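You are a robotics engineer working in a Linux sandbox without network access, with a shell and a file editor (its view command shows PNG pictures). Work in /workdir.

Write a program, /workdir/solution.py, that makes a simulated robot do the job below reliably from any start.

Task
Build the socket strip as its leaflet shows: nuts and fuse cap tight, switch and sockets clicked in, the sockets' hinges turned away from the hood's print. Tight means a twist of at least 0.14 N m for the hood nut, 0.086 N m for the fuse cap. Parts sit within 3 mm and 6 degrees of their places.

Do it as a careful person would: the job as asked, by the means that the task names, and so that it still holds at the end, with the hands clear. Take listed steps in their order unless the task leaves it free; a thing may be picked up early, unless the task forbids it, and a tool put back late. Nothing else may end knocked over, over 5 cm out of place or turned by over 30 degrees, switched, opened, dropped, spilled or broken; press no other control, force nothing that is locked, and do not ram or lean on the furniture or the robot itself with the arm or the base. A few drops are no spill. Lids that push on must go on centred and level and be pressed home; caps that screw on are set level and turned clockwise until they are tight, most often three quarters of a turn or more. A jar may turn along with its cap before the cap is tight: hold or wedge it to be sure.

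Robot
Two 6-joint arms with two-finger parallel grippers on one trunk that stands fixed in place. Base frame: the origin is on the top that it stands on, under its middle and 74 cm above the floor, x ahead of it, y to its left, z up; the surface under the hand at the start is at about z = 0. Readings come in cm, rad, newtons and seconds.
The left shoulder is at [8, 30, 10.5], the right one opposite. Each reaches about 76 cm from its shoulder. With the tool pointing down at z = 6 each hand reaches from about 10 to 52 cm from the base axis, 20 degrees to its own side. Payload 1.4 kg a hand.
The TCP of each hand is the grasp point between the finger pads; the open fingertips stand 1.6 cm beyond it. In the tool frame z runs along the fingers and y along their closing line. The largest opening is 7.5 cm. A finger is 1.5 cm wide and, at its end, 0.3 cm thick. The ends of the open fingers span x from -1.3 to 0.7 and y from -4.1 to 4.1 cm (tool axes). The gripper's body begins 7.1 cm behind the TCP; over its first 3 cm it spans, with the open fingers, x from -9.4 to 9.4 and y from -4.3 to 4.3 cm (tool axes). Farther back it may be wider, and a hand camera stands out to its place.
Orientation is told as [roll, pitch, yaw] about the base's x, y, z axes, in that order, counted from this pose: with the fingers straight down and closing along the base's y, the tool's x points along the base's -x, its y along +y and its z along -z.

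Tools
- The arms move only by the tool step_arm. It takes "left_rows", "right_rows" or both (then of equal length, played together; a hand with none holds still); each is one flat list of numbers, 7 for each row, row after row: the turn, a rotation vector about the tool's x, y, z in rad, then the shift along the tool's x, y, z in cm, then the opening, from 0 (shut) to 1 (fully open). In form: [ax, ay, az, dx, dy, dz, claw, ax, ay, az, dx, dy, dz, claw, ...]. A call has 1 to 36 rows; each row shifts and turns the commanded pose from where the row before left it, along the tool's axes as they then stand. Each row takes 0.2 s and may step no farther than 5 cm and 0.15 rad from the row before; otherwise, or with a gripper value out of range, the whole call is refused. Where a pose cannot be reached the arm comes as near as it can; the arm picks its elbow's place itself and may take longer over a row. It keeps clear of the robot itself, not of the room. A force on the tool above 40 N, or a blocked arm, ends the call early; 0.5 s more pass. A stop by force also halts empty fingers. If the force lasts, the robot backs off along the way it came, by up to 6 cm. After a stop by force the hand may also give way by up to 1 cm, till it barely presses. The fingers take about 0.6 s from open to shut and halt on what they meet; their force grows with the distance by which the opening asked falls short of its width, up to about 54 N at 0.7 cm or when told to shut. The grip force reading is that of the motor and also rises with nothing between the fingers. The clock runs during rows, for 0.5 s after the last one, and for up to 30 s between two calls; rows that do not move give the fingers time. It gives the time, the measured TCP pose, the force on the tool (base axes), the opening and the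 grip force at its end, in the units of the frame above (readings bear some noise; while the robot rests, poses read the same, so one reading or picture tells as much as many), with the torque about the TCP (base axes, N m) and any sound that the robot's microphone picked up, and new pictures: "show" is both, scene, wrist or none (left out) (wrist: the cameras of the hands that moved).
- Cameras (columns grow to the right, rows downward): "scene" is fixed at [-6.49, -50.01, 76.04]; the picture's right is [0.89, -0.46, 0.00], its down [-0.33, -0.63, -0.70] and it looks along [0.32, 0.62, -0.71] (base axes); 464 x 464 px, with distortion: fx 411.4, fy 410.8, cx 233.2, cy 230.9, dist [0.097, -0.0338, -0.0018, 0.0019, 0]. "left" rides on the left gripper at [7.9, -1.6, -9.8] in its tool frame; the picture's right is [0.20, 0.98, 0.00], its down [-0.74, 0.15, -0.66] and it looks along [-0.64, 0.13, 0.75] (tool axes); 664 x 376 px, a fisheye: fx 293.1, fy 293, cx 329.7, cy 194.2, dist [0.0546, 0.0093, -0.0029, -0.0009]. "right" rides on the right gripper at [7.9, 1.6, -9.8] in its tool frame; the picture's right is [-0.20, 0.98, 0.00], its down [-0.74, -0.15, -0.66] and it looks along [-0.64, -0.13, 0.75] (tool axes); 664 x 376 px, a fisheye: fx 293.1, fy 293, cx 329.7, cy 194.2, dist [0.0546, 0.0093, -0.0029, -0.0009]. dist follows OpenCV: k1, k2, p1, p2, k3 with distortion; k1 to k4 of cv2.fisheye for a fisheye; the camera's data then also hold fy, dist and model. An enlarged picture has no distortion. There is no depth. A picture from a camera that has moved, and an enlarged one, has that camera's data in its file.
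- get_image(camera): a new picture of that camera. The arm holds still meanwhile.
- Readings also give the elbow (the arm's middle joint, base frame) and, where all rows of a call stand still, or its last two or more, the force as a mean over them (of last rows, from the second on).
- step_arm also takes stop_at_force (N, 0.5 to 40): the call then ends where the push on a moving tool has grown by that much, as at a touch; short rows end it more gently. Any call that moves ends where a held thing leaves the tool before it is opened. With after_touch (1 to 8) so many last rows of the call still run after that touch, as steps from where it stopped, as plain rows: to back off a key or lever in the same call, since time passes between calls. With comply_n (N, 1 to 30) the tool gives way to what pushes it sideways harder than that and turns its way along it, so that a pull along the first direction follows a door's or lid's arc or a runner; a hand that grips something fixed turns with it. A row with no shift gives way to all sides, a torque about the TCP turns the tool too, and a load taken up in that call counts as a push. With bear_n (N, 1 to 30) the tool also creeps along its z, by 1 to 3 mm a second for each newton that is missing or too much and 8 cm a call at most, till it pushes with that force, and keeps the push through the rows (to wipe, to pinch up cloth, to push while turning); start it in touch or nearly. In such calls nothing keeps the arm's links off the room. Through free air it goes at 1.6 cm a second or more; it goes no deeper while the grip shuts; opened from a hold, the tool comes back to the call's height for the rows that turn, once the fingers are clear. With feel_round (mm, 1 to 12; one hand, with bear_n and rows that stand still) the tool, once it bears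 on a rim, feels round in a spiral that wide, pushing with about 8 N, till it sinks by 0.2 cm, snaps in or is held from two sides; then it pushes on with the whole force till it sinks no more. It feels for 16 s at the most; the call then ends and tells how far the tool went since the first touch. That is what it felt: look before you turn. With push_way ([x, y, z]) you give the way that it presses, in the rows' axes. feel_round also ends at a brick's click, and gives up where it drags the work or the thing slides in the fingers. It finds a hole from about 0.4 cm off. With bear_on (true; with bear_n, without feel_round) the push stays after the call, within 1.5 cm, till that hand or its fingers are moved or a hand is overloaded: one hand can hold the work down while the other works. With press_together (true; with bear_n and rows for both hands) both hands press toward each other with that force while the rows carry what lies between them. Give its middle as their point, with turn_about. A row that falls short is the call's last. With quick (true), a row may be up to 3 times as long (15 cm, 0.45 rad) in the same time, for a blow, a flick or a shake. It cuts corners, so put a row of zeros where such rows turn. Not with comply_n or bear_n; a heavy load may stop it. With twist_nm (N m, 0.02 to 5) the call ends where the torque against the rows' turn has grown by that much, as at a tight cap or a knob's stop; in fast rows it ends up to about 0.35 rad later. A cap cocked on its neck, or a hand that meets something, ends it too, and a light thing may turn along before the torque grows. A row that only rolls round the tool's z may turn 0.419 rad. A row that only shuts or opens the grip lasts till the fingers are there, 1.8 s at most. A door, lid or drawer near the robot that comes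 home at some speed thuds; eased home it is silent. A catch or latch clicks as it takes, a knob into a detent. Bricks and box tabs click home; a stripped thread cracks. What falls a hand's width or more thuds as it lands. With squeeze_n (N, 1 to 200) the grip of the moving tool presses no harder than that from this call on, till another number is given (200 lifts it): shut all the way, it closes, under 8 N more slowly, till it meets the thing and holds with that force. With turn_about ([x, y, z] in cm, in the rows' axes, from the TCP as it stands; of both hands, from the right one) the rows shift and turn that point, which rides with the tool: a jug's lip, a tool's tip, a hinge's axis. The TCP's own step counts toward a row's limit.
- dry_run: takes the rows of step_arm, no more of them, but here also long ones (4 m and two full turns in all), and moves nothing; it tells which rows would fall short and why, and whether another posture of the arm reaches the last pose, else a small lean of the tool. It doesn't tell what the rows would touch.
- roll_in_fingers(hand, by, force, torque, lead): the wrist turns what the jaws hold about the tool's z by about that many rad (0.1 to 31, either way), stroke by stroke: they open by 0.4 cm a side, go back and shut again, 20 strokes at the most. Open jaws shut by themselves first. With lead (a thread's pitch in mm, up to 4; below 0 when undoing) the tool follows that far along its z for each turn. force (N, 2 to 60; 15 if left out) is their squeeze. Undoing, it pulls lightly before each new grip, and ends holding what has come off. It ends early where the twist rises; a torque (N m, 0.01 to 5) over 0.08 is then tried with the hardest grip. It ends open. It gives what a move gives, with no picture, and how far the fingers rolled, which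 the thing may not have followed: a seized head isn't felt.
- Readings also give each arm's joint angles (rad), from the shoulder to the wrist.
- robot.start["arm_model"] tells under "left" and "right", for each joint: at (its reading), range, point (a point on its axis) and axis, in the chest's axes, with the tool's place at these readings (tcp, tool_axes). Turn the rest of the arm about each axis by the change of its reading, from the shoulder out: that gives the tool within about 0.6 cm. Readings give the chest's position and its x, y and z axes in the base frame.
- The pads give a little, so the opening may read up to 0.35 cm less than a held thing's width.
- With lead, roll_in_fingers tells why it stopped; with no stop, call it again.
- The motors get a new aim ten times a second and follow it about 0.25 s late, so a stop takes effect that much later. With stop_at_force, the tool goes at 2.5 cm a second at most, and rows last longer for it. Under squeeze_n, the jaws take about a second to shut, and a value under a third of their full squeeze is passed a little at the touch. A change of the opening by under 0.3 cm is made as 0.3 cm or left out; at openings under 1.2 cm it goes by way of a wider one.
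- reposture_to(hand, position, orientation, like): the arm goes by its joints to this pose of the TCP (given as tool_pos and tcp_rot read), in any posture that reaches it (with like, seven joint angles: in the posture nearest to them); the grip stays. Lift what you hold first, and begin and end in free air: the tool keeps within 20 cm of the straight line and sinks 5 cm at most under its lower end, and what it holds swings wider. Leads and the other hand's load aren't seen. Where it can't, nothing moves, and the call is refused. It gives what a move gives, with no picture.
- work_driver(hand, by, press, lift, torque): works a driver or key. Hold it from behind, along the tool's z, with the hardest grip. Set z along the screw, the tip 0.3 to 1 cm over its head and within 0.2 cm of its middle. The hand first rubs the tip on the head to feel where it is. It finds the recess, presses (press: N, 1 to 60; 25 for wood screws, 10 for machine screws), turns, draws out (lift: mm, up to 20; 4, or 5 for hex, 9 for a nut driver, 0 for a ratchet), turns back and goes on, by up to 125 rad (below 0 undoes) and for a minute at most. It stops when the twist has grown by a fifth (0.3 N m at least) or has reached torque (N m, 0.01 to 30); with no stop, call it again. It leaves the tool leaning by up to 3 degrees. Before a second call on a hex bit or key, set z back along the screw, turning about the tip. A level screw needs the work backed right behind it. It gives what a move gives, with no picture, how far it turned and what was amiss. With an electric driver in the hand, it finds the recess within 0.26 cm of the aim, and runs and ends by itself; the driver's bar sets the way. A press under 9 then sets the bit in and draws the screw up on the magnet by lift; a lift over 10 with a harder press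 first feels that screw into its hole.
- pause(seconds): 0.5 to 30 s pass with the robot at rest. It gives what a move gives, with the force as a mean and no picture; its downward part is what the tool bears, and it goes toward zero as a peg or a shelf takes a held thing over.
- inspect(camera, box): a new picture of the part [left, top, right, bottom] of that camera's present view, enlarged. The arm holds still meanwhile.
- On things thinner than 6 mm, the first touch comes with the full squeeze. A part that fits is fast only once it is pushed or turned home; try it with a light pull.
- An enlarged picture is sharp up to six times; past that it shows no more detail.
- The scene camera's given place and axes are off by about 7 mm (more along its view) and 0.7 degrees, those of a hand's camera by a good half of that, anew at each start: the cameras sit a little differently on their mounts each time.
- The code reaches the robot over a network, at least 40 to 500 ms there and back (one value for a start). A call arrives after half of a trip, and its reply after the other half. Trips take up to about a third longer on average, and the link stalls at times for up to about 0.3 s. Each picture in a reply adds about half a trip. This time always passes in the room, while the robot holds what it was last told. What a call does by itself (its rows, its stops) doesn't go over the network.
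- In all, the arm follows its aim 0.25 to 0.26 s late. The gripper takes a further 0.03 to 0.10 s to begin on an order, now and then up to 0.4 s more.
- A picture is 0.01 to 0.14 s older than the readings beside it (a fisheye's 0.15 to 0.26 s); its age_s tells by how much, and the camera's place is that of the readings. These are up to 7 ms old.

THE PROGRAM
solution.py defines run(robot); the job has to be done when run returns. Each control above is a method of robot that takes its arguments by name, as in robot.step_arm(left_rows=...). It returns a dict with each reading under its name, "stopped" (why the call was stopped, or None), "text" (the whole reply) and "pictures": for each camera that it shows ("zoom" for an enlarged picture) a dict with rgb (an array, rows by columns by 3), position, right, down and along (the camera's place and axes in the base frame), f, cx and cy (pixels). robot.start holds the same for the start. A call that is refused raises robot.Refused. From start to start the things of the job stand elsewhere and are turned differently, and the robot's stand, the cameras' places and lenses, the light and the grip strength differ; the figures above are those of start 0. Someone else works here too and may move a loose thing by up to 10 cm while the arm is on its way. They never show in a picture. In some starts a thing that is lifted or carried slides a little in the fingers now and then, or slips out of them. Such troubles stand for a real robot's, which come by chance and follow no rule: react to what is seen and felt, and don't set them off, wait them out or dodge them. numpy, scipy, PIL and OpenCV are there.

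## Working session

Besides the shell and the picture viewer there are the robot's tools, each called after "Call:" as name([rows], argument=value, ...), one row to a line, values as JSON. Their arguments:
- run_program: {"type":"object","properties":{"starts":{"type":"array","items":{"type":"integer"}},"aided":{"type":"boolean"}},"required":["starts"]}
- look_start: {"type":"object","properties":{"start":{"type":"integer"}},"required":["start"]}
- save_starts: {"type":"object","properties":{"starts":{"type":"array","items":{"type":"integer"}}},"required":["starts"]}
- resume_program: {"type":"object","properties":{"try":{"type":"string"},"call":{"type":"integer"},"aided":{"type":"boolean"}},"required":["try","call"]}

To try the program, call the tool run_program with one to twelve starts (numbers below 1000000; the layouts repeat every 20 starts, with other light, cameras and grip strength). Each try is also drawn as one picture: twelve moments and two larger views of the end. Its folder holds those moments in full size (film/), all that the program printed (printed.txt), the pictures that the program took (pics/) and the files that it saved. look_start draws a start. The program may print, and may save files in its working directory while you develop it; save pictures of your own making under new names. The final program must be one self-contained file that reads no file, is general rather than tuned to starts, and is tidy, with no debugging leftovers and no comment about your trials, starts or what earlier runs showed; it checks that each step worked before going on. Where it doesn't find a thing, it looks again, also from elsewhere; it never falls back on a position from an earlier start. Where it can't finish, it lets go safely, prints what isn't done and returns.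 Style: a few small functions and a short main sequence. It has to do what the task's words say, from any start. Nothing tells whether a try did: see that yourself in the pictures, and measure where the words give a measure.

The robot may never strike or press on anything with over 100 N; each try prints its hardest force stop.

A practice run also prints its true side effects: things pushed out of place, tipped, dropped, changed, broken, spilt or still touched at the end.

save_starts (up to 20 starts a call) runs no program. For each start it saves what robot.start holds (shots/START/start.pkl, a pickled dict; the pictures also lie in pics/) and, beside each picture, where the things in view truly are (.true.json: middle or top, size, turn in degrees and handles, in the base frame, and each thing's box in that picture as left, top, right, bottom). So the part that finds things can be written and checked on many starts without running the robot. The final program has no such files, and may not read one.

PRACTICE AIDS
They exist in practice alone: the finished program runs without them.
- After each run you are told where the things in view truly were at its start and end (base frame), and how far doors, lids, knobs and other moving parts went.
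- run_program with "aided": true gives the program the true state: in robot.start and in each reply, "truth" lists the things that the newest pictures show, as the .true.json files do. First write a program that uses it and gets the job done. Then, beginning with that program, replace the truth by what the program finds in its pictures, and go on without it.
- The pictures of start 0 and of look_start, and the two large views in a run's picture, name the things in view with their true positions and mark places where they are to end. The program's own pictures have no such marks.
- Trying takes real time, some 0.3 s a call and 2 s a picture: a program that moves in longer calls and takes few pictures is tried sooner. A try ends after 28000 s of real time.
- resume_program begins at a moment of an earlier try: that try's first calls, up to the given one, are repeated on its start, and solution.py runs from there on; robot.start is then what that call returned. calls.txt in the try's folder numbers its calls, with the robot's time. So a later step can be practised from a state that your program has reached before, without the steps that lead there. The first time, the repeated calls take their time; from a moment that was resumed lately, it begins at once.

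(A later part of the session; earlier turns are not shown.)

```bash
cd /workdir && cat src/d_vision.py src/f_parts.py src/g_top.py src/h_scene.py
```

```text
# ---------------------------------------------------------------- fitting shapes to pictures

Body = namedtuple("Body", "shape frame blind", defaults=[False])
Outline = namedtuple("Outline", "points normals contrast")
Fit = namedtuple("Fit", "frame quality count info")
# Shares of a shape's edges, lengthwise and across, that a picture bears out.
FAINT, FAIR, GOOD, SURE = 0.18, 0.25, 0.35, 0.45
VIVID = np.float32(2.5 * np.eye(3) - 0.5)  # hue counts for more than brightness, which shadows change


def vivid(colours):
    """Colours on a scale on which edges keep most of their size in shadow."""
    return 185 * np.log(np.float32(colours) + 60) @ VIVID


class Picture:
    """An enlarged picture with its pinhole camera."""

    def __init__(self, data, frame):
        self.frame, self.rgb = frame, data["rgb"]
        self.f, self.centre = data["f"], np.array([data["cx"], data["cy"]])
        self.size = np.array(self.rgb.shape[1::-1])

    @property
    def eye(self):
        return self.frame[:3, 3]

    def pixels(self, points):
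        seen = apply(inv(self.frame), points)
        return self.centre + self.f * seen[..., :2] / np.maximum(seen[..., 2:], 0.5)

    def rays(self, pixels):
        flat = (pixels - self.centre) / self.f
        return np.c_[flat, np.ones(len(flat))] @ self.frame[:3, :3].T

    def bounds(self, body):
        pixels = self.pixels(apply(body.frame, body.shape.points))
        return np.clip(pixels.min(0) - 20, 0, self.size), np.clip(pixels.max(0) + 20, 0, self.size)

    def holds(self, pixels, margin=4):
        return ((pixels > margin) & (pixels < self.size - 1 - margin)).all(-1)

    @functools.lru_cache(6)
    def gradients(self, step=1):
        """Colour steps across and down the picture shrunk by step, in grey levels of a sharp edge."""
        gain = np.float32(130 / np.clip(np.median(self.rgb), 70, 190))
        smooth = cv2.GaussianBlur(vivid(gain * self.rgb), (0, 0), 0.9 * step)[::step, ::step]
        return [cv2.Sobel(smooth, -1, *way, scale=0.42) for way in ((1, 0), (0, 1))]

    def steps(self, edges, pixels):
        """The colour step of the expected kind across each outline point, for each of a row of pixels."""
        across, down = (cv2.remap(g, np.float32(pixels), None, cv2.INTER_LINEAR) for g in self.gradients())
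        steps = across * edges.normals[:, None, :1] + down * edges.normals[:, None, 1:]
        return np.einsum("nsc,nc->ns", steps, edges.contrast / norm(edges.contrast, axis=1, keepdims=True))


def outline(picture, body, others, spacing=5.0, limit=900):
    """Points on a body's visible edges, with the colour step that is expected across each."""
    shape, frame = body.shape, body.frame
    ends = shape.drawn_edges(apply(inv(frame), picture.eye))
    tips = picture.pixels(apply(frame, shape.points[ends]))
    length = np.minimum(norm(tips[:, 1] - tips[:, 0], axis=1), 2500)
    total = np.r_[0, np.cumsum(length)]
    marks = np.arange(spacing / 2, total[-1], spacing)
    edge = np.searchsorted(total, marks) - 1
    ends, along = ends[edge], (marks - total[edge]) / length[edge]
    run = shape.points[ends[:, 1]] - shape.points[ends[:, 0]]
    points = shape.points[ends[:, 0]] + along[:, None] * run
    pixels = picture.pixels(apply(frame, points))
    depth = apply(inv(picture.frame) @ frame, points)[:, 2]
    keep = np.flatnonzero(picture.holds(pixels) & (depth > 2))
    if len(keep) > 2 * limit:
        keep = keep[np.linspace(0, len(keep) - 1, 2 * limit).astype(int)]
    run, points, pixels, depth = (a[keep] for a in (run, points, pixels, depth))
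    normals = (picture.pixels(apply(frame, points + 1e-3 * run)) - pixels)[:, ::-1] * [1, -1]
    normals /= norm(normals, axis=1, keepdims=True) + 1e-12
    rays = picture.rays(np.vstack([pixels, pixels - 1.5 * normals, pixels + 1.5 * normals]))
    nearest, colour = np.full(len(rays), 1e5), np.tile(np.array(MAT, float), (len(rays), 1))
    for each in [body, *others]:
        met, shade = each.shape.cast(each.frame, picture.eye, rays)
        colour[met < nearest] = np.nan if each.blind else shade[met < nearest]
        nearest = np.minimum(nearest, met)
    _, before, after = vivid(colour).reshape(3, -1, 3)
    contrast = np.nan_to_num(after - before)
    seen = (nearest[:len(points)] > depth - 0.04) & (norm(contrast, axis=1) > 24)
    return Outline(*(a[seen] for a in (points, normals, contrast)))


def importance(edges):
    return np.minimum(norm(edges.contrast, axis=1) / 150, 1)


def agreement(step, expected):
    """How well a measured colour step bears out an edge of the expected size, from 0 to 1."""
    return np.tanh(np.maximum(step, 0) / (10 + 0.25 * expected)) ** 2


def edge_offsets(picture, frame, edges, reach):
    """Offsets and strengths of the matching colour steps across each outline point."""
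    offsets = np.arange(-reach - 1, reach + 2, dtype=float)
    pixels = picture.pixels(apply(frame, edges.points))
    profile = picture.steps(edges, pixels[:, None] + offsets[:, None] * edges.normals[:, None])
    low, mid, high = profile[:, :-2], profile[:, 1:-1], profile[:, 2:]
    peak = (mid > low) & (mid >= high)
    fine = np.where(peak, 0.5 * (low - high) / np.minimum(low - 2 * mid + high, -1e-6), 0)
    return offsets[1:-1] + fine, peak * agreement(mid, norm(edges.contrast, axis=1, keepdims=True))


def edge_rates(picture, frame, edges):
    """Pixels that each outline point moves across its edge for a twist of the body in its own frame."""
    relative = inv(picture.frame) @ frame
    seen = apply(relative, edges.points)
    inward = -(edges.normals * seen[:, :2]).sum(1) / seen[:, 2]
    pull = (np.c_[edges.normals, inward] * picture.f / seen[:, 2:]) @ relative[:3, :3]
    return np.c_[pull, np.cross(edges.points, pull)]


def bearings(edges, rates):
    """How much each outline point tells of the body's place along each of its axes."""
    return importance(edges) * (rates[:, :3].T / norm(rates[:, :3], axis=1)) ** 2


def nearest_edges(offsets, strength, moved_by, width):
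    """For each outline point, the way to the edge that most likely is its own, and the trust in it."""
    gaps = offsets - moved_by[:, None]
    weight = strength * np.exp(-0.5 * (gaps / width) ** 2)
    total = weight.sum(1)
    return (weight * gaps).sum(1) / (total + 1e-9), total / (total + 0.25)


def best(fits):
    return max(fits, key=lambda fit: fit.quality)


def leeway(shifts, turns):
    """The covariance of a pose that may be off by so many cm and degrees along and about its axes."""
    return np.diag(np.r_[np.ones(3) * shifts, np.ones(3) * np.radians(turns)] ** 2)


def refine(picture, body, others, prior, spread, reaches=(12, 6, 3)):
    """Fit a body to the picture's edges; spread is the covariance of its pose about the prior."""
    frame, stiffness = body.frame, inv(spread)
    for reach in reaches:
        edges = outline(picture, body._replace(frame=frame), others)
        if len(edges.points) < 8:
            return Fit(frame, 0.0, 0, stiffness)
        offsets, strength = edge_offsets(picture, frame, edges, reach)
        rates, step = edge_rates(picture, frame, edges), np.zeros(6)
        drift = twist(inv(prior) @ frame)
        for width in np.geomspace(0.6 * reach, max(0.2 * reach, 0.8), 6):
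            gaps, trust = nearest_edges(offsets, strength, rates @ step, width)
            weight = trust * importance(edges) / (8 * (0.3 + 0.2 * width) ** 2)
            info = rates.T @ (weight[:, None] * rates) + stiffness
            step += np.linalg.solve(info, rates.T @ (weight * gaps) - stiffness @ (drift + step))
        frame = frame @ pose(step[:3], step[3:])
    slack = np.clip(0.03 * picture.f / norm(frame[:3, 3] - picture.eye), 1.6, 3)
    near = np.exp(-0.5 * ((offsets - (rates @ step)[:, None]) / slack) ** 2)
    weights = bearings(edges, rates)[:2]
    return Fit(frame, min(weights @ (strength * near).max(1) / (weights.sum(1) + 0.5)), len(near), info)


def scan(picture, body, others, axis, reach):
    """The best shift of a body along one of its axes, by up to reach cm."""
    edges, ways = outline(picture, body, others), np.outer(np.linspace(-reach, reach, int(80 * reach) + 1), np.eye(3)[axis])
    if len(edges.points) < 8:
        return shift()
    steps = picture.steps(edges, picture.pixels(apply(body.frame, edges.points[:, None] + ways)))
    weights = bearings(edges, edge_rates(picture, body.frame, edges))[axis]
    return shift(*ways[np.argmax(weights @ agreement(steps, norm(edges.contrast, axis=1, keepdims=True)))])


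def slide(picture, body, others, reach, step=3):
    """The frame that the best shift across the picture, by up to reach cm, gives a body."""
    edges = outline(picture, body, others, spacing=2.0 * step, limit=200)
    if len(edges.points) < 8:
        return body.frame
    points = apply(body.frame, edges.points)
    depth = np.median(apply(inv(picture.frame), points)[:, 2])
    span = int(reach * picture.f / depth / step) + 1
    field = np.pad(np.dstack(picture.gradients(step)), ((span, span + 1), (span, span + 1), (0, 0)))
    size = norm(edges.contrast, axis=1)
    weight = importance(edges)
    probes = (edges.normals[:, :, None] * (edges.contrast / size[:, None])[:, None]).reshape(-1, 6)
    score = np.zeros((2 * span + 1,) * 2, np.float32)
    corners = np.round(picture.pixels(points) / step).astype(int)
    for (u, v), probe, expected, w in zip(corners, probes.astype(np.float32), size, weight):
        score += w * agreement(field[v:v + 2 * span + 1, u:u + 2 * span + 1] @ probe, np.float32(expected))
    v, u = np.unravel_index(score.argmax(), score.shape)
    way = picture.frame[:3, :2] @ (np.array([u, v]) - span) * step * depth / picture.f
    return shift(*way) @ body.frame
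# ---------------------------------------------------------------- the parts and where they are


class Part:
    """A part of the kit. It is at frame; seat is its place on the strip, and it looks the same each symmetry degrees."""

    def __init__(self, kind, shape, symmetry, seat=None, name=None):
        self.kind, self.name, self.shape, self.symmetry, self.seat = kind, name or kind, shape, symmetry, seat
        self.low, self.high = shape.points.min(0), shape.points.max(0)
        self.centre, self.radius = (self.low + self.high) / 2, norm(shape.points[:, :2], axis=1).max()
        self.is_long = self.radius > 4
        self.frame, self.entered = None, False
        self.fallen = False  # whether it may lie any way up

    @property
    def body(self):
        return Body(self.shape, self.frame)

    @property
    def middle(self):
        return apply(self.frame, self.centre)

    @property
    def is_tipped(self):
        return self.frame[2, 2] < 0.8

    def ends(self, frame):
        return apply(frame, [(x, 0, self.high[2] / 2) for x in (self.low[0], self.high[0])])

    def is_near(self, frame, distance, degrees):
        turn, period = heading(inv(self.frame) @ frame), self.symmetry or 1
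        return norm((frame - self.frame)[:2, 3]) < distance and abs((turn + period / 2) % period - period / 2) < degrees

    def fallen_frames(self, frame):
        """The ways in which the part may have come to lie where it would stand at the frame."""
        if self.is_long:
            yaws, rests = range(0, self.symmetry, 180), [spin(x=roll) for roll in (0, 15, -15, 90, -90)]
        else:
            tipped = spin(y=67 if self.kind == "socket" else 87)
            yaws, rests = range(0, 360, 30), [shift(), *(tipped @ spin(z=side) for side in range(0, self.symmetry or 1, 90))]
        for rest in rests:
            (x, y, _), low = apply(rest, self.centre), apply(rest, [*self.shape.points, (0, 0, 0)])[:, 2].min()
            yield from (frame @ shift(*self.centre[:2]) @ spin(z=yaw) @ shift(-x, -y, -low) @ rest for yaw in yaws)

    def lie(self, frame, eye):
        """Take a fallen part to be at the frame; if that is nearly on the table, its distance from the eye is corrected."""
        heights, ray = apply(frame, self.shape.points)[:, 2], apply(frame, self.centre) - eye
        self.fallen = np.abs(heights - self.shape.points[:, 2]).max() > 0.5
        self.frame = shift(*-ray / ray[2] * heights.min() * (heights.min() < 0.6)) @ frame if self.fallen else flat(frame)


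def kit():
    """The parts in the order in which the leaflet puts them on the base."""
    bars = [Part("bar", bar_shape(colour), 180, shift(4.2, y, 0.3), f"{name} bar") for name, (y, colour) in LANES.items()]
    return [*bars,
            Part("gland", gland_shape(), 360, shift(-15, 0, 0.3)),
            Part("block", block_shape(), 180, shift(SWITCH_X, 0, 0.3)),
            Part("hood", hood_shape(), 360, shift(z=0.3)),
            *(Part("nut", nut_shape(), 0, shift(x, 0, 4.1)) for x in STUDS),
            Part("fuse", fuse_shape(), 0, shift(TUBE, 0, 2.4)),
            Part("cap", cap_shape(), 0, shift(TUBE, 0, 4.27)),
            Part("switch", switch_shape(), 360, shift(SWITCH_X, 0, 2.32)),
            *(Part("socket", socket_shape(), 360, shift(x, 0, 1.77)) for x in SOCKET_XS)]


def flat(frame):
    return shift(*frame[:2, 3]) @ spin(z=heading(frame))


class Calibration:
    """A Kalman filter over the arms' errors and the places of the parts that lie on the table."""

    def __init__(self, arms, parts):
        self.arms = arms
        self.rows = {arm: slice(9 * i, 9 * i + 9) for i, arm in enumerate(arms)}
        self.rows.update({part: slice(18 + 3 * i, 21 + 3 * i) for i, part in enumerate(parts)})
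        self.spread = np.zeros((18 + 3 * len(parts),) * 2)
        self.last = {arm: arm.read for arm in arms}
        for arm in arms:
            # With the hand at rest straight ahead, an arm's offsets turn the tool but hardly shift it.
            causes = np.eye(9)
            causes[6:, :6] = -arm.chain.motion(arm.chain.solve(pointing(arm.chain.foot + [33.5, 0, 12])))[1][:3]
            causes *= [0.01, 0.02, 0.025, 0.06, 0.03, 0.04, 0.3, 0.2, 0.25]
            self.spread[self.rows[arm], self.rows[arm]] = causes @ causes.T
        for part in parts:
            self.forget(part)

    def forget(self, part, distance=1.0, degrees=8.0):
        rows = self.rows[part]
        self.spread[rows], self.spread[:, rows] = 0, 0
        self.spread[rows, rows] = np.diag(np.square([distance, distance, np.radians(degrees)]))

    def doubt(self, arm):
        """By how many rad an arm's hand may be turned from where it is thought to be."""
        rates = np.c_[arm.chain.motion(arm.read)[1][3:], np.zeros((3, 3))]
        return np.sqrt(np.trace(rates @ self.spread[self.rows[arm], self.rows[arm]] @ rates.T) / 2)

    def expect(self, picture, part):
        """How the part's pose as seen changes with the filter's numbers, and that pose's covariance."""
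        arm = picture.arm
        own = self.rows[arm].start + np.arange(6)
        self.spread[own, own] += 0.003 ** 2 * np.minimum(norm(picture.read - self.last[arm]), 1)
        self.last[arm] = picture.read
        motion = arm.chain.motion(picture.read + arm.error[:6])[1]
        shifts = motion[:3] + np.cross(motion[3:].T, part.frame[:3, 3] - picture.tool[:3, 3]).T
        back = part.frame[:3, :3].T
        rates = np.zeros((6, len(self.spread)))
        rates[:, self.rows[arm]] = -np.block([[back @ shifts, back], [back @ motion[3:], np.zeros((3, 3))]])
        rates[[0, 1, 5], self.rows[part]] = np.eye(3)
        length, width, _ = part.high - part.low
        ray = np.r_[apply(inv(part.frame), picture.eye) * 0.05 / width, 0, 0, 0]
        flaws = np.outer(ray, ray) + leeway(0.06, 0.2 + 3 / np.array([width, length, length]))
        return rates, rates @ self.spread @ rates.T + flaws

    def learn(self, picture, part, fit):
        rates, spread = self.expect(picture, part)
        gain = self.spread @ rates.T @ inv(spread)
        change = gain @ twist(inv(part.frame) @ fit.frame)
        self.spread -= gain @ (spread - inv(fit.info)) @ gain.T
        for thing, rows in self.rows.items():
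            if thing in self.arms:
                thing.error = thing.error + change[rows]
            elif thing.frame is not None:
                thing.frame = thing.frame @ pose([*change[rows][:2], 0], [0, 0, change[rows][2]])
        picture.update()


def find_fingers(picture):
    """Correct the place of a hand's camera by where the fingers show in its picture."""
    fits = []
    for depth in np.linspace(-1.5, 1.5, 7):
        fingers = Body(picture.fingers.shape, shift(*depth * picture.frame[:3, 2]) @ picture.tool)
        frame = slide(picture, fingers, [], 1.3)
        fits.append(refine(picture, fingers._replace(frame=frame), [], frame, leeway(0.6, 0.3), (20, 12, 6, 3)))
    if best(fits).quality > GOOD:
        picture.arm.mount = inv(best(fits).frame) @ picture.frame
    return best(fits).quality > GOOD
# ---------------------------------------------------------------- spotting parts by colour, as seen from above

GRID = 3  # points per cm
# The colour by which each part is spotted, and the height at which it shows.
SIGNS = {"base": (FLOOR, 0.4), "hood": (WHITE, 3.6), "strip": (WHITE, 3.9), "socket": (NAVY, 3.1),
         "switch": (RED, 2.4), "block": (ORANGE, 1.3), "cap": (YELLOW, 1.3), "holder": (WOOD, 1.2),
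         "gland": (BLACK, 1.5), "nut": (BLACK, 1), "fuse": (GLASS, 0.5),
         **{f"{name} bar": (colour, 0.6) for name, (_, colour) in LANES.items()}}


def tones(colours):
    """Two hues, which shadows leave alone, and the brightness of colours."""
    return np.log(np.asarray(colours, np.float32) + 8) @ np.float32([[1, 0, 1 / 3], [-1, -1, 1 / 3], [0, 1, 1 / 3]])


def level_grid(low, high, z):
    return np.stack(np.meshgrid(*[np.arange(a, b, 1 / GRID) for a, b in zip(low, high)], z), -1)[:, :, 0]


def visibility(picture, points):
    """How well a picture shows each point of a grid: best from right above, not at all behind the hand."""
    way = points - picture.eye
    free = cv2.remap(picture.free, picture.pixels(points).astype(np.float32), None, cv2.INTER_NEAREST)
    return free * (way @ picture.frame[:3, 2] > 1) * (way[..., 2] / norm(way, axis=2)) ** 4


def clarity(picture, part, frame):
    """How well a picture would show the part at the frame; above 0.1 only with both its ends in view."""
    return (visibility(picture, part.ends(frame)[None]).min()
            + 0.1 * visibility(picture, apply(frame, part.shape.points)[None]).mean())


def likeness(pictures, points, colour):
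    """How much each point of a grid has the colour, from 0 to 1."""
    key, total, weights = tones(colour), 0, 1e-4
    tolerance = np.r_[[0.025 + 0.46 * norm((key - tones(MAT))[:2])] * 2, 0.8]
    for picture in pictures:
        seen = cv2.remap(picture.tones, picture.pixels(points).astype(np.float32), None, cv2.INTER_LINEAR)
        weight = visibility(picture, points) ** 2
        total, weights = total + weight * np.exp(-np.square((seen - key) / tolerance).sum(2)), weights + weight
    return np.float32(total / weights)


def within(part, frame, points, margin):
    """Which points lie over or under a part that is at the frame."""
    local = apply(inv(frame), points)[..., :2]
    return ((local > part.low[:2] - margin) & (local < part.high[:2] + margin)).all(-1)


def stencil(patch, yaw):
    """A filter that counts for the footprint of a patch of points at the yaw, and against the ring round it."""
    half = int((norm(patch[:, :2], axis=1).max() + 2) * GRID)
    inside = np.zeros((2 * half + 1,) * 2, np.uint8)
    corners = apply(spin(z=yaw), patch)[:, :2] * GRID + half
    cv2.fillConvexPoly(inside, cv2.convexHull(np.int32(corners * 16)), 1, shift=4)
    away = cv2.distanceTransform(1 - inside, cv2.DIST_L2, 3) / GRID
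    ring = (away > 0.7) & (away < 1.8)
    return np.float32(inside / inside.sum() - ring / ring.sum())


def likely_places(pictures, part, middle, reach, others):
    """The few places within reach of the middle that look most like the part: a score and frames to try for each."""
    colour, height = SIGNS[part.name]
    patch = np.vstack([solid.points for solid in part.shape.solids if solid.colour == colour])
    centre = (patch.min(0) + patch.max(0)) / 2 * [1, 1, 0]
    points = level_grid(middle - reach - part.radius, middle + reach + part.radius, height)
    field = likeness(pictures, points, colour)
    for other in others:
        field[within(other, other.frame, points, 0.1)] = 0
    yaws, step = (np.arange(0, 180, 3), 180) if part.is_long else ([0, 45, 90, 135], 30)
    scores = np.array([cv2.filter2D(field, -1, stencil(patch - centre, yaw), borderType=cv2.BORDER_CONSTANT) for yaw in yaws])
    best = scores.max(0) * (np.abs(points[..., :2] - middle) < reach).all(2)
    places, least = [], max(0.4 * best.max(), 0.08)
    while len(places) < 8 and best.max() > least:
        at = np.unravel_index(best.argmax(), best.shape)
        place = shift(*points[at][:2]) @ spin(z=yaws[scores[:, at[0], at[1]].argmax()])
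        places.append((best[at], [place @ spin(z=turn) @ shift(*-centre) for turn in range(0, part.symmetry or 1, step)]))
        best[within(part, place @ shift(*-centre), points, 1)] = 0
    return places
# ---------------------------------------------------------------- what is known of the workplace


class Scene:
    """The arms and the parts. Parts that are seated become one shape with the strip."""

    def __init__(self, robot):
        self.robot = robot
        self.arms = [Arm(robot, hand) for hand in ("left", "right")]
        self.arms[0].partner, self.arms[1].partner = self.arms[::-1]
        self.strip, self.holder = Part("base", base_shape(), 360), Part("holder", holder_shape(), 90)
        self.kit = kit()
        self.fuse = next(part for part in self.kit if part.kind == "fuse")
        self.parts = [self.strip, self.holder, *self.kit]
        self.calibration = Calibration(self.arms, self.parts)
        self.seated, self.spots = [], []
        self.set_workplace(None)

    def set_workplace(self, frame):
        """Note where the leaflet stands, and with it all else that is fixed."""
        self.workplace, self.fixtures = frame, []
        for shapes, place in ((mount_shapes(), shift()), (workplace_shapes(), frame)):
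            for shape in shapes if place is not None else []:
                self.fixtures.append(Part("fixture", shape, 360))
                self.fixtures[-1].frame = place

    def make_room(self, part):
        """The leaflet's foot cannot be where a part has been seen to stand."""
        x, y, _ = apply(inv(self.workplace) @ part.frame, part.shape.points).T
        self.set_workplace(self.workplace @ shift(np.clip(x[abs(y) < 21].max(initial=-1) + 0.1, 0, 1)))

    def lying(self, but=None):
        """The parts that are known to be on the table."""
        held = [arm.load for arm in self.arms]
        return [part for part in self.parts if part.frame is not None and part is not but and part not in held]

    def obstacles(self, but):
        return self.lying(but) + self.fixtures

    def seat(self, part):
        self.seated.append(part)
        part.frame = None
        solids = [moved(each.seat, solid) for each in self.seated for solid in each.shape.solids]
        self.strip.shape = Shape(solids + base_shape().solids)
        if part.kind == "hood":
            self.strip.name = "strip"

    def around(self, picture, body):
        """The bodies that may hide a body in the picture, or show behind it."""
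        arm = picture.arm
        bodies = [part.body for part in self.lying()]
        if arm.load:
            bodies.append(Body(arm.load.shape, picture.tool @ arm.grip))
        low, high = picture.bounds(body)
        near = [picture.fingers]
        for other in bodies:
            first, last = picture.bounds(other)
            if other.shape is not body.shape and (first < high).all() and (last > low).all():
                near.append(other)
        return near

    def match(self, picture, body, spread):
        """Fit a body whose pose has this covariance: roughly first if it may be far off."""
        others, prior, size = self.around(picture, body), body.frame, np.ptp(body.shape.points, axis=0).max()
        reach = min(2.5 * np.sqrt(np.diag(spread)[:3].max()), size / 2 + 0.3, 4)
        if reach > 0.6:
            body = body._replace(frame=slide(picture, body, others, reach))
        swing = size * np.sqrt(spread[5, 5]) * picture.f / norm(prior[:3, 3] - picture.eye)
        fit = refine(picture, body, others, prior, spread, (40, 28, 20, 12, 6, 3)[0 if size < 10 and swing > 25 else 2:])
        if size > 10:
            way = scan(picture, body._replace(frame=fit.frame), others, 0, 6)
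            if abs(way[0, 3]) > 0.1:
                fit = best([fit, refine(picture, body._replace(frame=fit.frame @ way), others, prior @ way, spread)])
        return fit

    def measure(self, picture, part, least=GOOD):
        """Fit a part where it is thought to be; a good fit corrects its place and the arm's error."""
        spread, level = self.calibration.expect(picture, part)[1], np.diag([1, 1, 1, 0.15, 0.15, 1])
        # A lean must fit clearly better than none, as edges that run side by side are easily mixed up.
        fit = max((self.match(picture, part.body, each) for each in (spread, level @ spread @ level)), key=lambda fit:
                  fit.quality - 0.012 * norm(twist(inv(part.frame) @ fit.frame)[3:5] / np.sqrt(np.diag(spread)[3:5])))
        seen = inv(picture.tool) @ fit.frame
        if fit.quality > least:
            if not part.is_near(fit.frame, 0.9, 8):
                self.calibration.forget(part, 3, 10)
            self.calibration.learn(picture, part, fit)
        return fit._replace(frame=picture.tool @ seen)

    def spot(self, pictures, part, middle, reach, closely=False):
        """The best fit of a part that stands within reach of the middle; closely, in a new picture of each likely place."""
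        found, others = [(0, Fit(None, 0, 0, None))], self.obstacles(but=part)
        for score, frames in likely_places(pictures, part, middle[:2], reach, others)[:3 if closely else 8]:
            if score + SURE < max(merit for merit, _ in found) - 0.2:
                break
            if part is self.strip and self.seated:
                frames = [frame for frame in frames if abs(heading(inv(part.frame) @ frame)) <= 90]
            picture = max(pictures, key=lambda picture: clarity(picture, part, frames[0]))
            if closely:
                picture = picture.arm.picture(apply(frames[0], part.centre), part.radius + 2.5)
            doubt = np.degrees(self.calibration.doubt(picture.arm))
            spread = leeway([0.5, 0.5, 0.12 + 0.3 * doubt], [1 + doubt, 1 + doubt, 3 if part.is_long else 10])
            if part.fallen:
                frames, spread = part.fallen_frames(frames[0]), leeway([0.8, 0.8, 0.5], 7)
            fit = best(self.match(picture, Body(part.shape, frame), spread) for frame in frames)
            if fit.count > 12 and not any(within(other, other.frame, apply(fit.frame, part.centre), 0) for other in others):
                found.append((score + fit.quality, fit))
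        return max(found, key=lambda pair: pair[0])[1]

    def place(self, part, frame, pictures):
        """Take a part to stand at about the frame, and measure it in the pictures that show it."""
        self.calibration.forget(part, 3, 10)
        if part.fallen:
            return part.lie(frame, pictures[-1].eye)
        part.frame = flat(frame)
        for picture in sorted(pictures, key=lambda picture: -clarity(picture, part, part.frame))[:8]:
            if (visibility(picture, apply(part.frame, part.shape.points)[None]) > 0.1).mean() > 0.75:
                self.measure(picture, part)
                for each in pictures:
                    each.update()
        if part is self.holder:
            self.fuse.frame = part.frame @ shift(z=0.4)
```

```bash
cd /workdir && cat src/i_motion.py src/j_plan.py
```

```text
# ---------------------------------------------------------------- moving

CRUISE = 7.5  # the height at which fingertips and loads cross the table
ROOM = 0.04  # rad that joints keep from their limits


def lowest(arm, frame):
    """The height of the lowest point of the hand and its load with the tool at the frame."""
    points = hand_shape(round(arm.opening, 1)).points
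    if arm.load:
        points = np.vstack([points, apply(arm.grip, arm.load.shape.points)])
    return apply(frame, points)[:, 2].min()


def lifted(arm, frame, rise):
    """The frame moved up, and a little away from the trunk where that is near."""
    frame, turns = shift(z=rise) @ frame, np.radians(range(0, 360, 30))
    if not arm.is_cramped(frame):
        return frame
    return max((shift(*0.3 * rise * np.array([np.cos(turn), np.sin(turn)])) @ frame for turn in turns),
               key=lambda aside: trunk_gap(aside, arm.width))


def raised(arm, frame, height=CRUISE):
    """The frame lifted till all is above the height, and leaned outward as far as the joints need it."""
    x, y, _ = frame[:3, 3] - arm.chain.foot
    axis = np.array([y, -x, 0]) / np.hypot(x, y)
    for inward, lean in itertools.product((0, 3, 6), np.radians(np.arange(0, 50, 2))):
        leaned = pose(frame[:3, 3] + inward * np.cross(axis, [0, 0, 1]), pose(turn=axis * lean)[:3, :3] @ frame[:3, :3])
        leaned = lifted(arm, leaned, max(height - lowest(arm, leaned), 0))
        if arm.room(leaned) > ROOM / 2:
            return leaned
    raise Failure("the arm cannot rise there")


def straight(arm, start, end, step=2.5):
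    """Joint angles along the straight way between two frames."""
    way = twist(inv(start) @ end)
    count = 1 + int(max(norm(way[:3]) / step, norm(way[3:]) / 0.14))
    frames = [start @ pose(*np.split(way * share / count, 2)) for share in range(1, count)]
    return [*(arm.solve(frame) for frame in frames if arm.room(frame) > -1), arm.solve(end)]


def leading(arm, route):
    """The route with its end pushed on by as much as friction keeps the joints back."""
    before = [arm.read, *route][-2]
    return [*route[:-1], route[-1] + DRAG * np.tanh((route[-1] - before) / 0.003)]


def upright_way(arm, frame):
    """Joint angles from the frame straight up, as far as the joints allow, and on to the height for crossing."""
    top = raised(arm, frame)
    rungs = [lifted(arm, frame, z) for z in np.arange(0, min(top[2, 3] - frame[2, 3], 4.6), 1.5)]
    rungs = [frame, *itertools.takewhile(lambda rung: arm.room(rung) > 0, rungs[1:])]
    return [*map(arm.solve, rungs), *straight(arm, rungs[-1], top)]


def way_to(arm, frame):
    """The route up, across the table and down to the frame."""
    up, down = upright_way(arm, arm.tool), upright_way(arm, frame)[::-1]
    between = np.linspace(up[-1], down[0], 2 + int(np.abs(up[-1] - down[0]).max() / 0.4))[1:-1]
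    return [*up[1:], *(arm.solve(raised(arm, arm.tool_at(angles), CRUISE - 0.5)) for angles in between), *down]


def travel(arm, frame):
    """Go up, across and down to the frame, and come to rest there."""
    for goal in [raised(arm, frame), frame] if arm.astray else [frame]:
        route = leading(arm, way_to(arm, goal))
        if not arm.play([*route, *[route[-1]] * 3]):
            raise Failure("the arm was stopped on its way")
        if arm.astray and not arm.is_cramped(arm.tool):
            arm.reset_aim()


def move(arm, frame, step=2.5, **options):
    return arm.play(leading(arm, straight(arm, arm.tool, frame, step)), **options)


def shaking(route, first, last, shoulder=1.0):
    """The route with a shake on it that frees the joints from friction; its size goes from first to last."""
    sizes = np.linspace(first, last, len(route)) * (-1) ** np.arange(len(route))
    return [*(np.array(route) + sizes[:, None] * DRAG * [1, shoulder, -1, 1, 1, 1]), route[-1]]


def settle(arm, frame, tolerance=0.08, tries=3):
    """Bring the tool right to the frame."""
    goal = aim = arm.solve(frame)
    for _ in range(tries):
        miss = twist(inv(frame) @ arm.tool)
        if norm(miss[:2]) < tolerance and abs(miss[2]) < 2 * tolerance and norm(miss[3:]) < 0.01:
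            break
        arm.play(shaking([aim] * 8, 1.8, 0.6))
        aim = aim + 0.5 * (goal - arm.read)


def ease_up(arm, height):
    """Rise straight up with the joints kept free, so that the hand does not swerve."""
    rungs = [shift(z=z) @ arm.tool for z in np.linspace(0, height, 2 + int(abs(height) / 0.35))[1:]]
    route = [arm.solve(rung) for rung in itertools.takewhile(lambda rung: arm.room(rung) > -0.02, rungs)]
    arm.play(shaking(route or [arm.read], 1.2, 1.2))


def pushing(arm, angles, force):
    """The aim that makes the soft joints push the tool down with the force while they stand at the angles."""
    return angles - force * arm.chain.motion(angles + arm.error[:6])[1][2] / STIFFNESS


def press(arm, force):
    """Push straight down with the force, and let up again."""
    arm.play([pushing(arm, arm.read, share * force) for share in (0.2, 0.4, 0.6, 0.8, 1, 1, 1)])
    arm.play([pushing(arm, arm.read, share * force) for share in (0.6, 0.3, 0)])


def set_fingers(arm, opening, **options):
    arm.opening = opening
    arm.play([arm.aim], **options)


def get_clear(arm):
    """Raise the hand, with nothing in its fingers but its load."""
    if not arm.load and not arm.opening:
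        set_fingers(arm, min(arm.width + 0.8, WIDEST))
    if lowest(arm, arm.tool) < 6:
        ease_up(arm, min(6.5 - lowest(arm, arm.tool), 3))
        travel(arm, raised(arm, arm.tool))


def park(arm):
    """Fold the arm up, out of the other's way."""
    side = np.sign(arm.chain.foot[1])
    spot = pointing(arm.chain.foot + [21, 5 * side, 21], 13 * side, 30)
    if norm((arm.tool - spot)[:3, 3]) > 4:
        travel(arm, spot)
# ---------------------------------------------------------------- choosing an arm and a grip

# In a part's frame: where the fingertips go, which way the tool faces, and the part's width between the fingers.
Hold = namedtuple("Hold", "tips yaw width")
HOLDS = {
    "bar": [Hold((0, 0, 0.3), yaw, 0.6) for yaw in (0, 180)],
    "gland": [Hold((-2.05, 0, 0.52), 0, 2.77), Hold((-1.68, 0, 0.45), 180, 2.77)],
    "block": [Hold((0, 0, 0.85), yaw, 1.8 if yaw % 180 else 3.8) for yaw in range(0, 360, 90)],
    "hood": [Hold((0, 0, 1.6), yaw, 6) for yaw in (0, 180)],
    "nut": [Hold((0, 0, 0.3), yaw, 2.14) for yaw in range(0, 360, 20)],
    "fuse": [Hold((0, 0, 2.1), yaw, 0.6) for yaw in range(0, 360, 30)],
    "cap": [Hold((0, 0, 0.6), yaw, 1.94) for yaw in range(0, 360, 30)],
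    "switch": [Hold((0, 0, 1.35), yaw, 3.3) for yaw in (0, 180)],
    "socket": [Hold((0, 0, 3.07), yaw, 4.35) for yaw in (90, 270)],
}
TILTS, LEANS = (0, 10, 20, 30, 40, -10, -20, -30, -38), (0, 8, -8, 16, -16)
STEEP = (47, 54, -47, -54)  # the tilts that stand a tipped part up again
Grip = namedtuple("Grip", "cost arm hold tilt lean gape goal", defaults=[0, 0, None, None])


def tool_for(hold, tilt=0, lean=0):
    """The tool's pose in the part's frame, tilted about the fingers' closing line and leaned to a side."""
    rise = np.abs(np.sin(np.radians([tilt, lean]))) @ [0.5, hold.width / 3 * (hold.tips[2] < 1)]
    return shift(z=rise) @ pointing(hold.tips, hold.yaw, tilt) @ spin(x=lean) @ shift(z=-FINGERTIP)


def holding(part, grip):
    """The tool's pose once the fingers are shut. Only a bar is narrow enough to follow their lean."""
    return tool_for(grip.hold, grip.tilt, 0 if part.kind == "bar" else grip.lean)


def clearance(scene, part, tool, width):
    """The gap, up to 1 cm, between the hand and everything but the part."""
    hand = hand_shape(round(width, 1))
    gap = min(1, 3 * apply(tool, hand.points)[:, 2].min())
    for other in scene.obstacles(but=part):
        if other.shape.gap(apply(inv(other.frame), tool[None, :3, 3]), 17) < 17:
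            gap = other.shape.gap(apply(inv(other.frame) @ tool, hand.wire), gap)
            gap = hand.gap(apply(inv(tool) @ other.frame, other.shape.points), gap)
    return gap


def risk(scene, arm, part, tool, width, rise=2.5):
    """How undesirable it is to have the hand there and rise from there: infinite if it cannot be."""
    room, above = arm.room(tool), arm.room(shift(z=rise) @ tool)
    gap = clearance(scene, part, tool, width) if room > ROOM / 2 and above > -2 * ROOM else -1
    if gap < -0.4:
        return np.inf
    angles = arm.solve(tool)
    snags = sum(np.exp(-norm(angles - snag) ** 2 / 0.15) for snag in arm.snags)
    cramped = max(2.5 - min(trunk_gap(tool, width), trunk_gap(arm.chain.tool(angles), width)), 0)
    stretched = 0.15 / max(min(room, above), 0.01)
    return stretched + 10 * (1 - gap) ** 3 + 20 * snags + (2 * cramped ** 2 if cramped < 4 else np.inf)


def ranked(grips):
    return sorted((grip for grip in grips if grip.cost < np.inf), key=lambda grip: grip.cost)


def leaning(grips):
    """The grips with each lean that leaves both fingers on the part."""
    return [grip._replace(cost=grip.cost + (lean / 5) ** 2, lean=lean) for grip in grips for lean in LEANS
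            if abs(lean) * grip.hold.width < 50]


def taking(scene, part, start, grips, most=8):
    """The best of the grips that can be had with the part at the start; among others the fingers open less."""
    found = []
    for grip in ranked(grips):
        if len(found) >= most and grip.cost > found[most - 1].cost:
            break
        for spare, extra in ((1.4, 0), (0.7, 2)):
            gape = min(grip.hold.width + spare, WIDEST)
            cost = risk(scene, grip.arm, part, start @ tool_for(grip.hold, grip.tilt, grip.lean), gape, 1.8)
            found = ranked([*found, grip._replace(cost=grip.cost + cost + extra, gape=gape)])
            if cost < 3:
                break
    return found[:most]


def leaving(scene, part, grip, goals):
    """The grip with the best of the goals for it to leave the part at."""
    costs = [risk(scene, grip.arm, part, goal @ holding(part, grip), grip.hold.width + 0.3) for goal in goals]
    return grip._replace(cost=grip.cost + min(costs), goal=goals[np.argmin(costs)])


def seating_grips(scene, part):
    """The grips with which the part can be brought to the mouth of its seat: upright, unless the part is round."""
    mouth = shift(z=FITS[part.kind].entry) @ scene.strip.frame @ part.seat
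    goals = [mouth @ spin(z=turn) for turn in range(0, 360, part.symmetry or 30)]
    holds, grips, tilts = HOLDS[part.kind], [], STEEP if part is scene.fuse and part.is_tipped else TILTS[:3]
    for arm, tilt in itertools.product(scene.arms, [0] if part.symmetry else tilts):
        if part.symmetry:
            grips += [leaving(scene, part, Grip(0, arm, hold), goals) for hold in holds]
        elif part.kind == "fuse" or can_turn(arm, apply(mouth, (0, 0, 0.5))):
            grip = leaving(scene, part, Grip((tilt / 8) ** 2, arm, holds[0], tilt), goals)
            grips += [grip._replace(hold=hold, goal=grip.goal @ spin(z=-hold.yaw)) for hold in holds]
    return ranked(grips)


def can_turn(arm, point):
    """Whether the hand can stand upright at a point and turn there."""
    return sum(arm.room(pointing(point, yaw)) > 0.01 for yaw in range(0, 360, 10)) > 12


def free_places(scene, part):
    """Poses on the open table between the arms and the strip where the part would have room."""
    x, y = scene.strip.frame[:2, 3]
    spots = itertools.product(np.arange(17, x + 13, 2.0), np.arange(y - 28, y + 28, 2.0))
    places = [shift(*spot) @ spin(z=turn) for spot in spots for turn in range(0, 360, 30)]
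    outline = part.shape.points * [1, 1, 0] if part.is_long else disc(part.radius, [0], MAT, sides=8).points
    outline = np.vstack([outline * share + [0, 0, 0.2] for share in (0, 0.3, 0.6, 1)])[::1 + len(outline) // 20]
    points = np.array([apply(place, outline) for place in places])
    room = np.full(len(places), 2.5)
    for other in scene.obstacles(but=part):
        local = apply(inv(other.frame), points)
        outside = np.maximum(other.low - local, local - other.high)[..., :2]
        room = np.minimum(room, norm(np.maximum(outside, 0), axis=2).min(1))
    return [place for place, gap in zip(places, room) if gap >= max(np.sort(room)[-200], 1)]


def freedom(arm, tool):
    """A quick measure, up to 0.3, of the room that the joints and the trunk leave the hand."""
    room = min(arm.room(tool), 0.3)
    return min(room, trunk_gap(tool, 4) / 10) if room > 0 and tool[0, 3] < 30 else room


def relay_holds(part):
    """On the open table a part is held lower than for its seat: a socket by its flange, a tipped part by its middle."""
    if part.is_tipped:
        holds = [Hold(part.centre, yaw, (part.high - part.low)[0 if yaw % 180 else 1]) for yaw in range(0, 360, 90)]
        return [hold for hold in holds if hold.width < WIDEST]
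    if part.kind == "socket":
        return [Hold((0, 0, 1.6), yaw, 5) for yaw in (90, 270)]
    return [hold._replace(tips=(*hold.tips[:2], max(hold.tips[2] - 0.4, 0.3))) for hold in HOLDS[part.kind]]


def relay_grips(scene, part, seating):
    """Grips that bring the part to a free place from which a seating grip can take it."""
    tilts, drop = (TILTS + STEEP, shift(z=0.7)) if part.is_tipped else (TILTS, shift())
    grips = [Grip((tilt / 15) ** 2, arm, hold, tilt) for arm in scene.arms for hold in relay_holds(part) for tilt in tilts]
    seating = [grip for grip in seating if grip.cost < seating[0].cost + 2][:None if part.symmetry else 1]
    places, found = free_places(scene, part), []
    ease = [max(freedom(grip.arm, place @ tool_for(grip.hold, grip.tilt)) for grip in seating) for place in places]
    for grip in taking(scene, part, part.frame, leaning(grips), 24):
        turn = spin(z=0 if part.symmetry else -grip.hold.yaw)  # a round part is taken again from the same side
        tool = turn @ holding(part, grip)
        merit = [min(room, freedom(grip.arm, place @ tool)) - 0.002 * norm((place - part.frame)[:2, 3])
                 for place, room in zip(places, ease)]
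        goals = [places[index] for index in np.argsort(merit)[-12:]]
        goals = [goal for goal in goals if any(then.cost < seating[0].cost + 3 for then in taking(scene, part, goal, seating, 1))]
        found += [leaving(scene, part, grip, [drop @ goal @ turn for goal in goals])] if goals else []
    return ranked(found)


def load_gap(arm, angles):
    """How far the load stays from the middle of the robot's pole and arms."""
    if not arm.load:
        return np.inf
    robot = np.vstack([arm.chain.spine(angles)[:24], arm.partner.spine, POLE])
    local = apply(inv(arm.tool_at(angles) @ arm.grip), robot)
    return norm(local - np.clip(local, arm.load.low, arm.load.high), axis=1).min()


def can_reach(arm, tool, opening):
    """Whether the arm and its load can get to a pose without meeting the robot, which judges by the fingers as they are."""
    park(arm.partner)
    with contextlib.suppress(Failure):
        if not arm.load and trunk_gap(tool, WIDEST) < 3 and abs(arm.opening - opening) > 0.3:
            get_clear(arm)
            set_fingers(arm, opening)
        route = way_to(arm, tool)
        return all(load_gap(arm, angles) >= min(load_gap(arm, arm.read) - 0.5, 8) for angles in route) and arm.allows(route)


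def grip_options(scene, part):
    """Grips for a part, the best first, and whether they can seat it; if not, they have a free place as their goal."""
    seating = seating_grips(scene, part)
    direct = taking(scene, part, part.frame, leaning(seating) if part.kind == "bar" else seating)
    easy = [grip for grip in direct if grip.cost < seating[0].cost + 6]
    yield from ((grip, True) for grip in easy)
    options = [(grip.cost, grip, True) for grip in direct[len(easy):]]
    if seating and part is not scene.fuse:
        options += [(grip.cost + seating[0].cost + 3, grip, False) for grip in relay_grips(scene, part, seating)]
    yield from (option[1:] for option in sorted(options, key=lambda option: option[0]))


def choose_grip(scene, part):
    for grip, direct in grip_options(scene, part):
        if can_reach(grip.arm, part.frame @ tool_for(grip.hold, grip.tilt, grip.lean), grip.gape):
            return grip, direct
    raise Failure(f"no hand can take the {part.name}")
```

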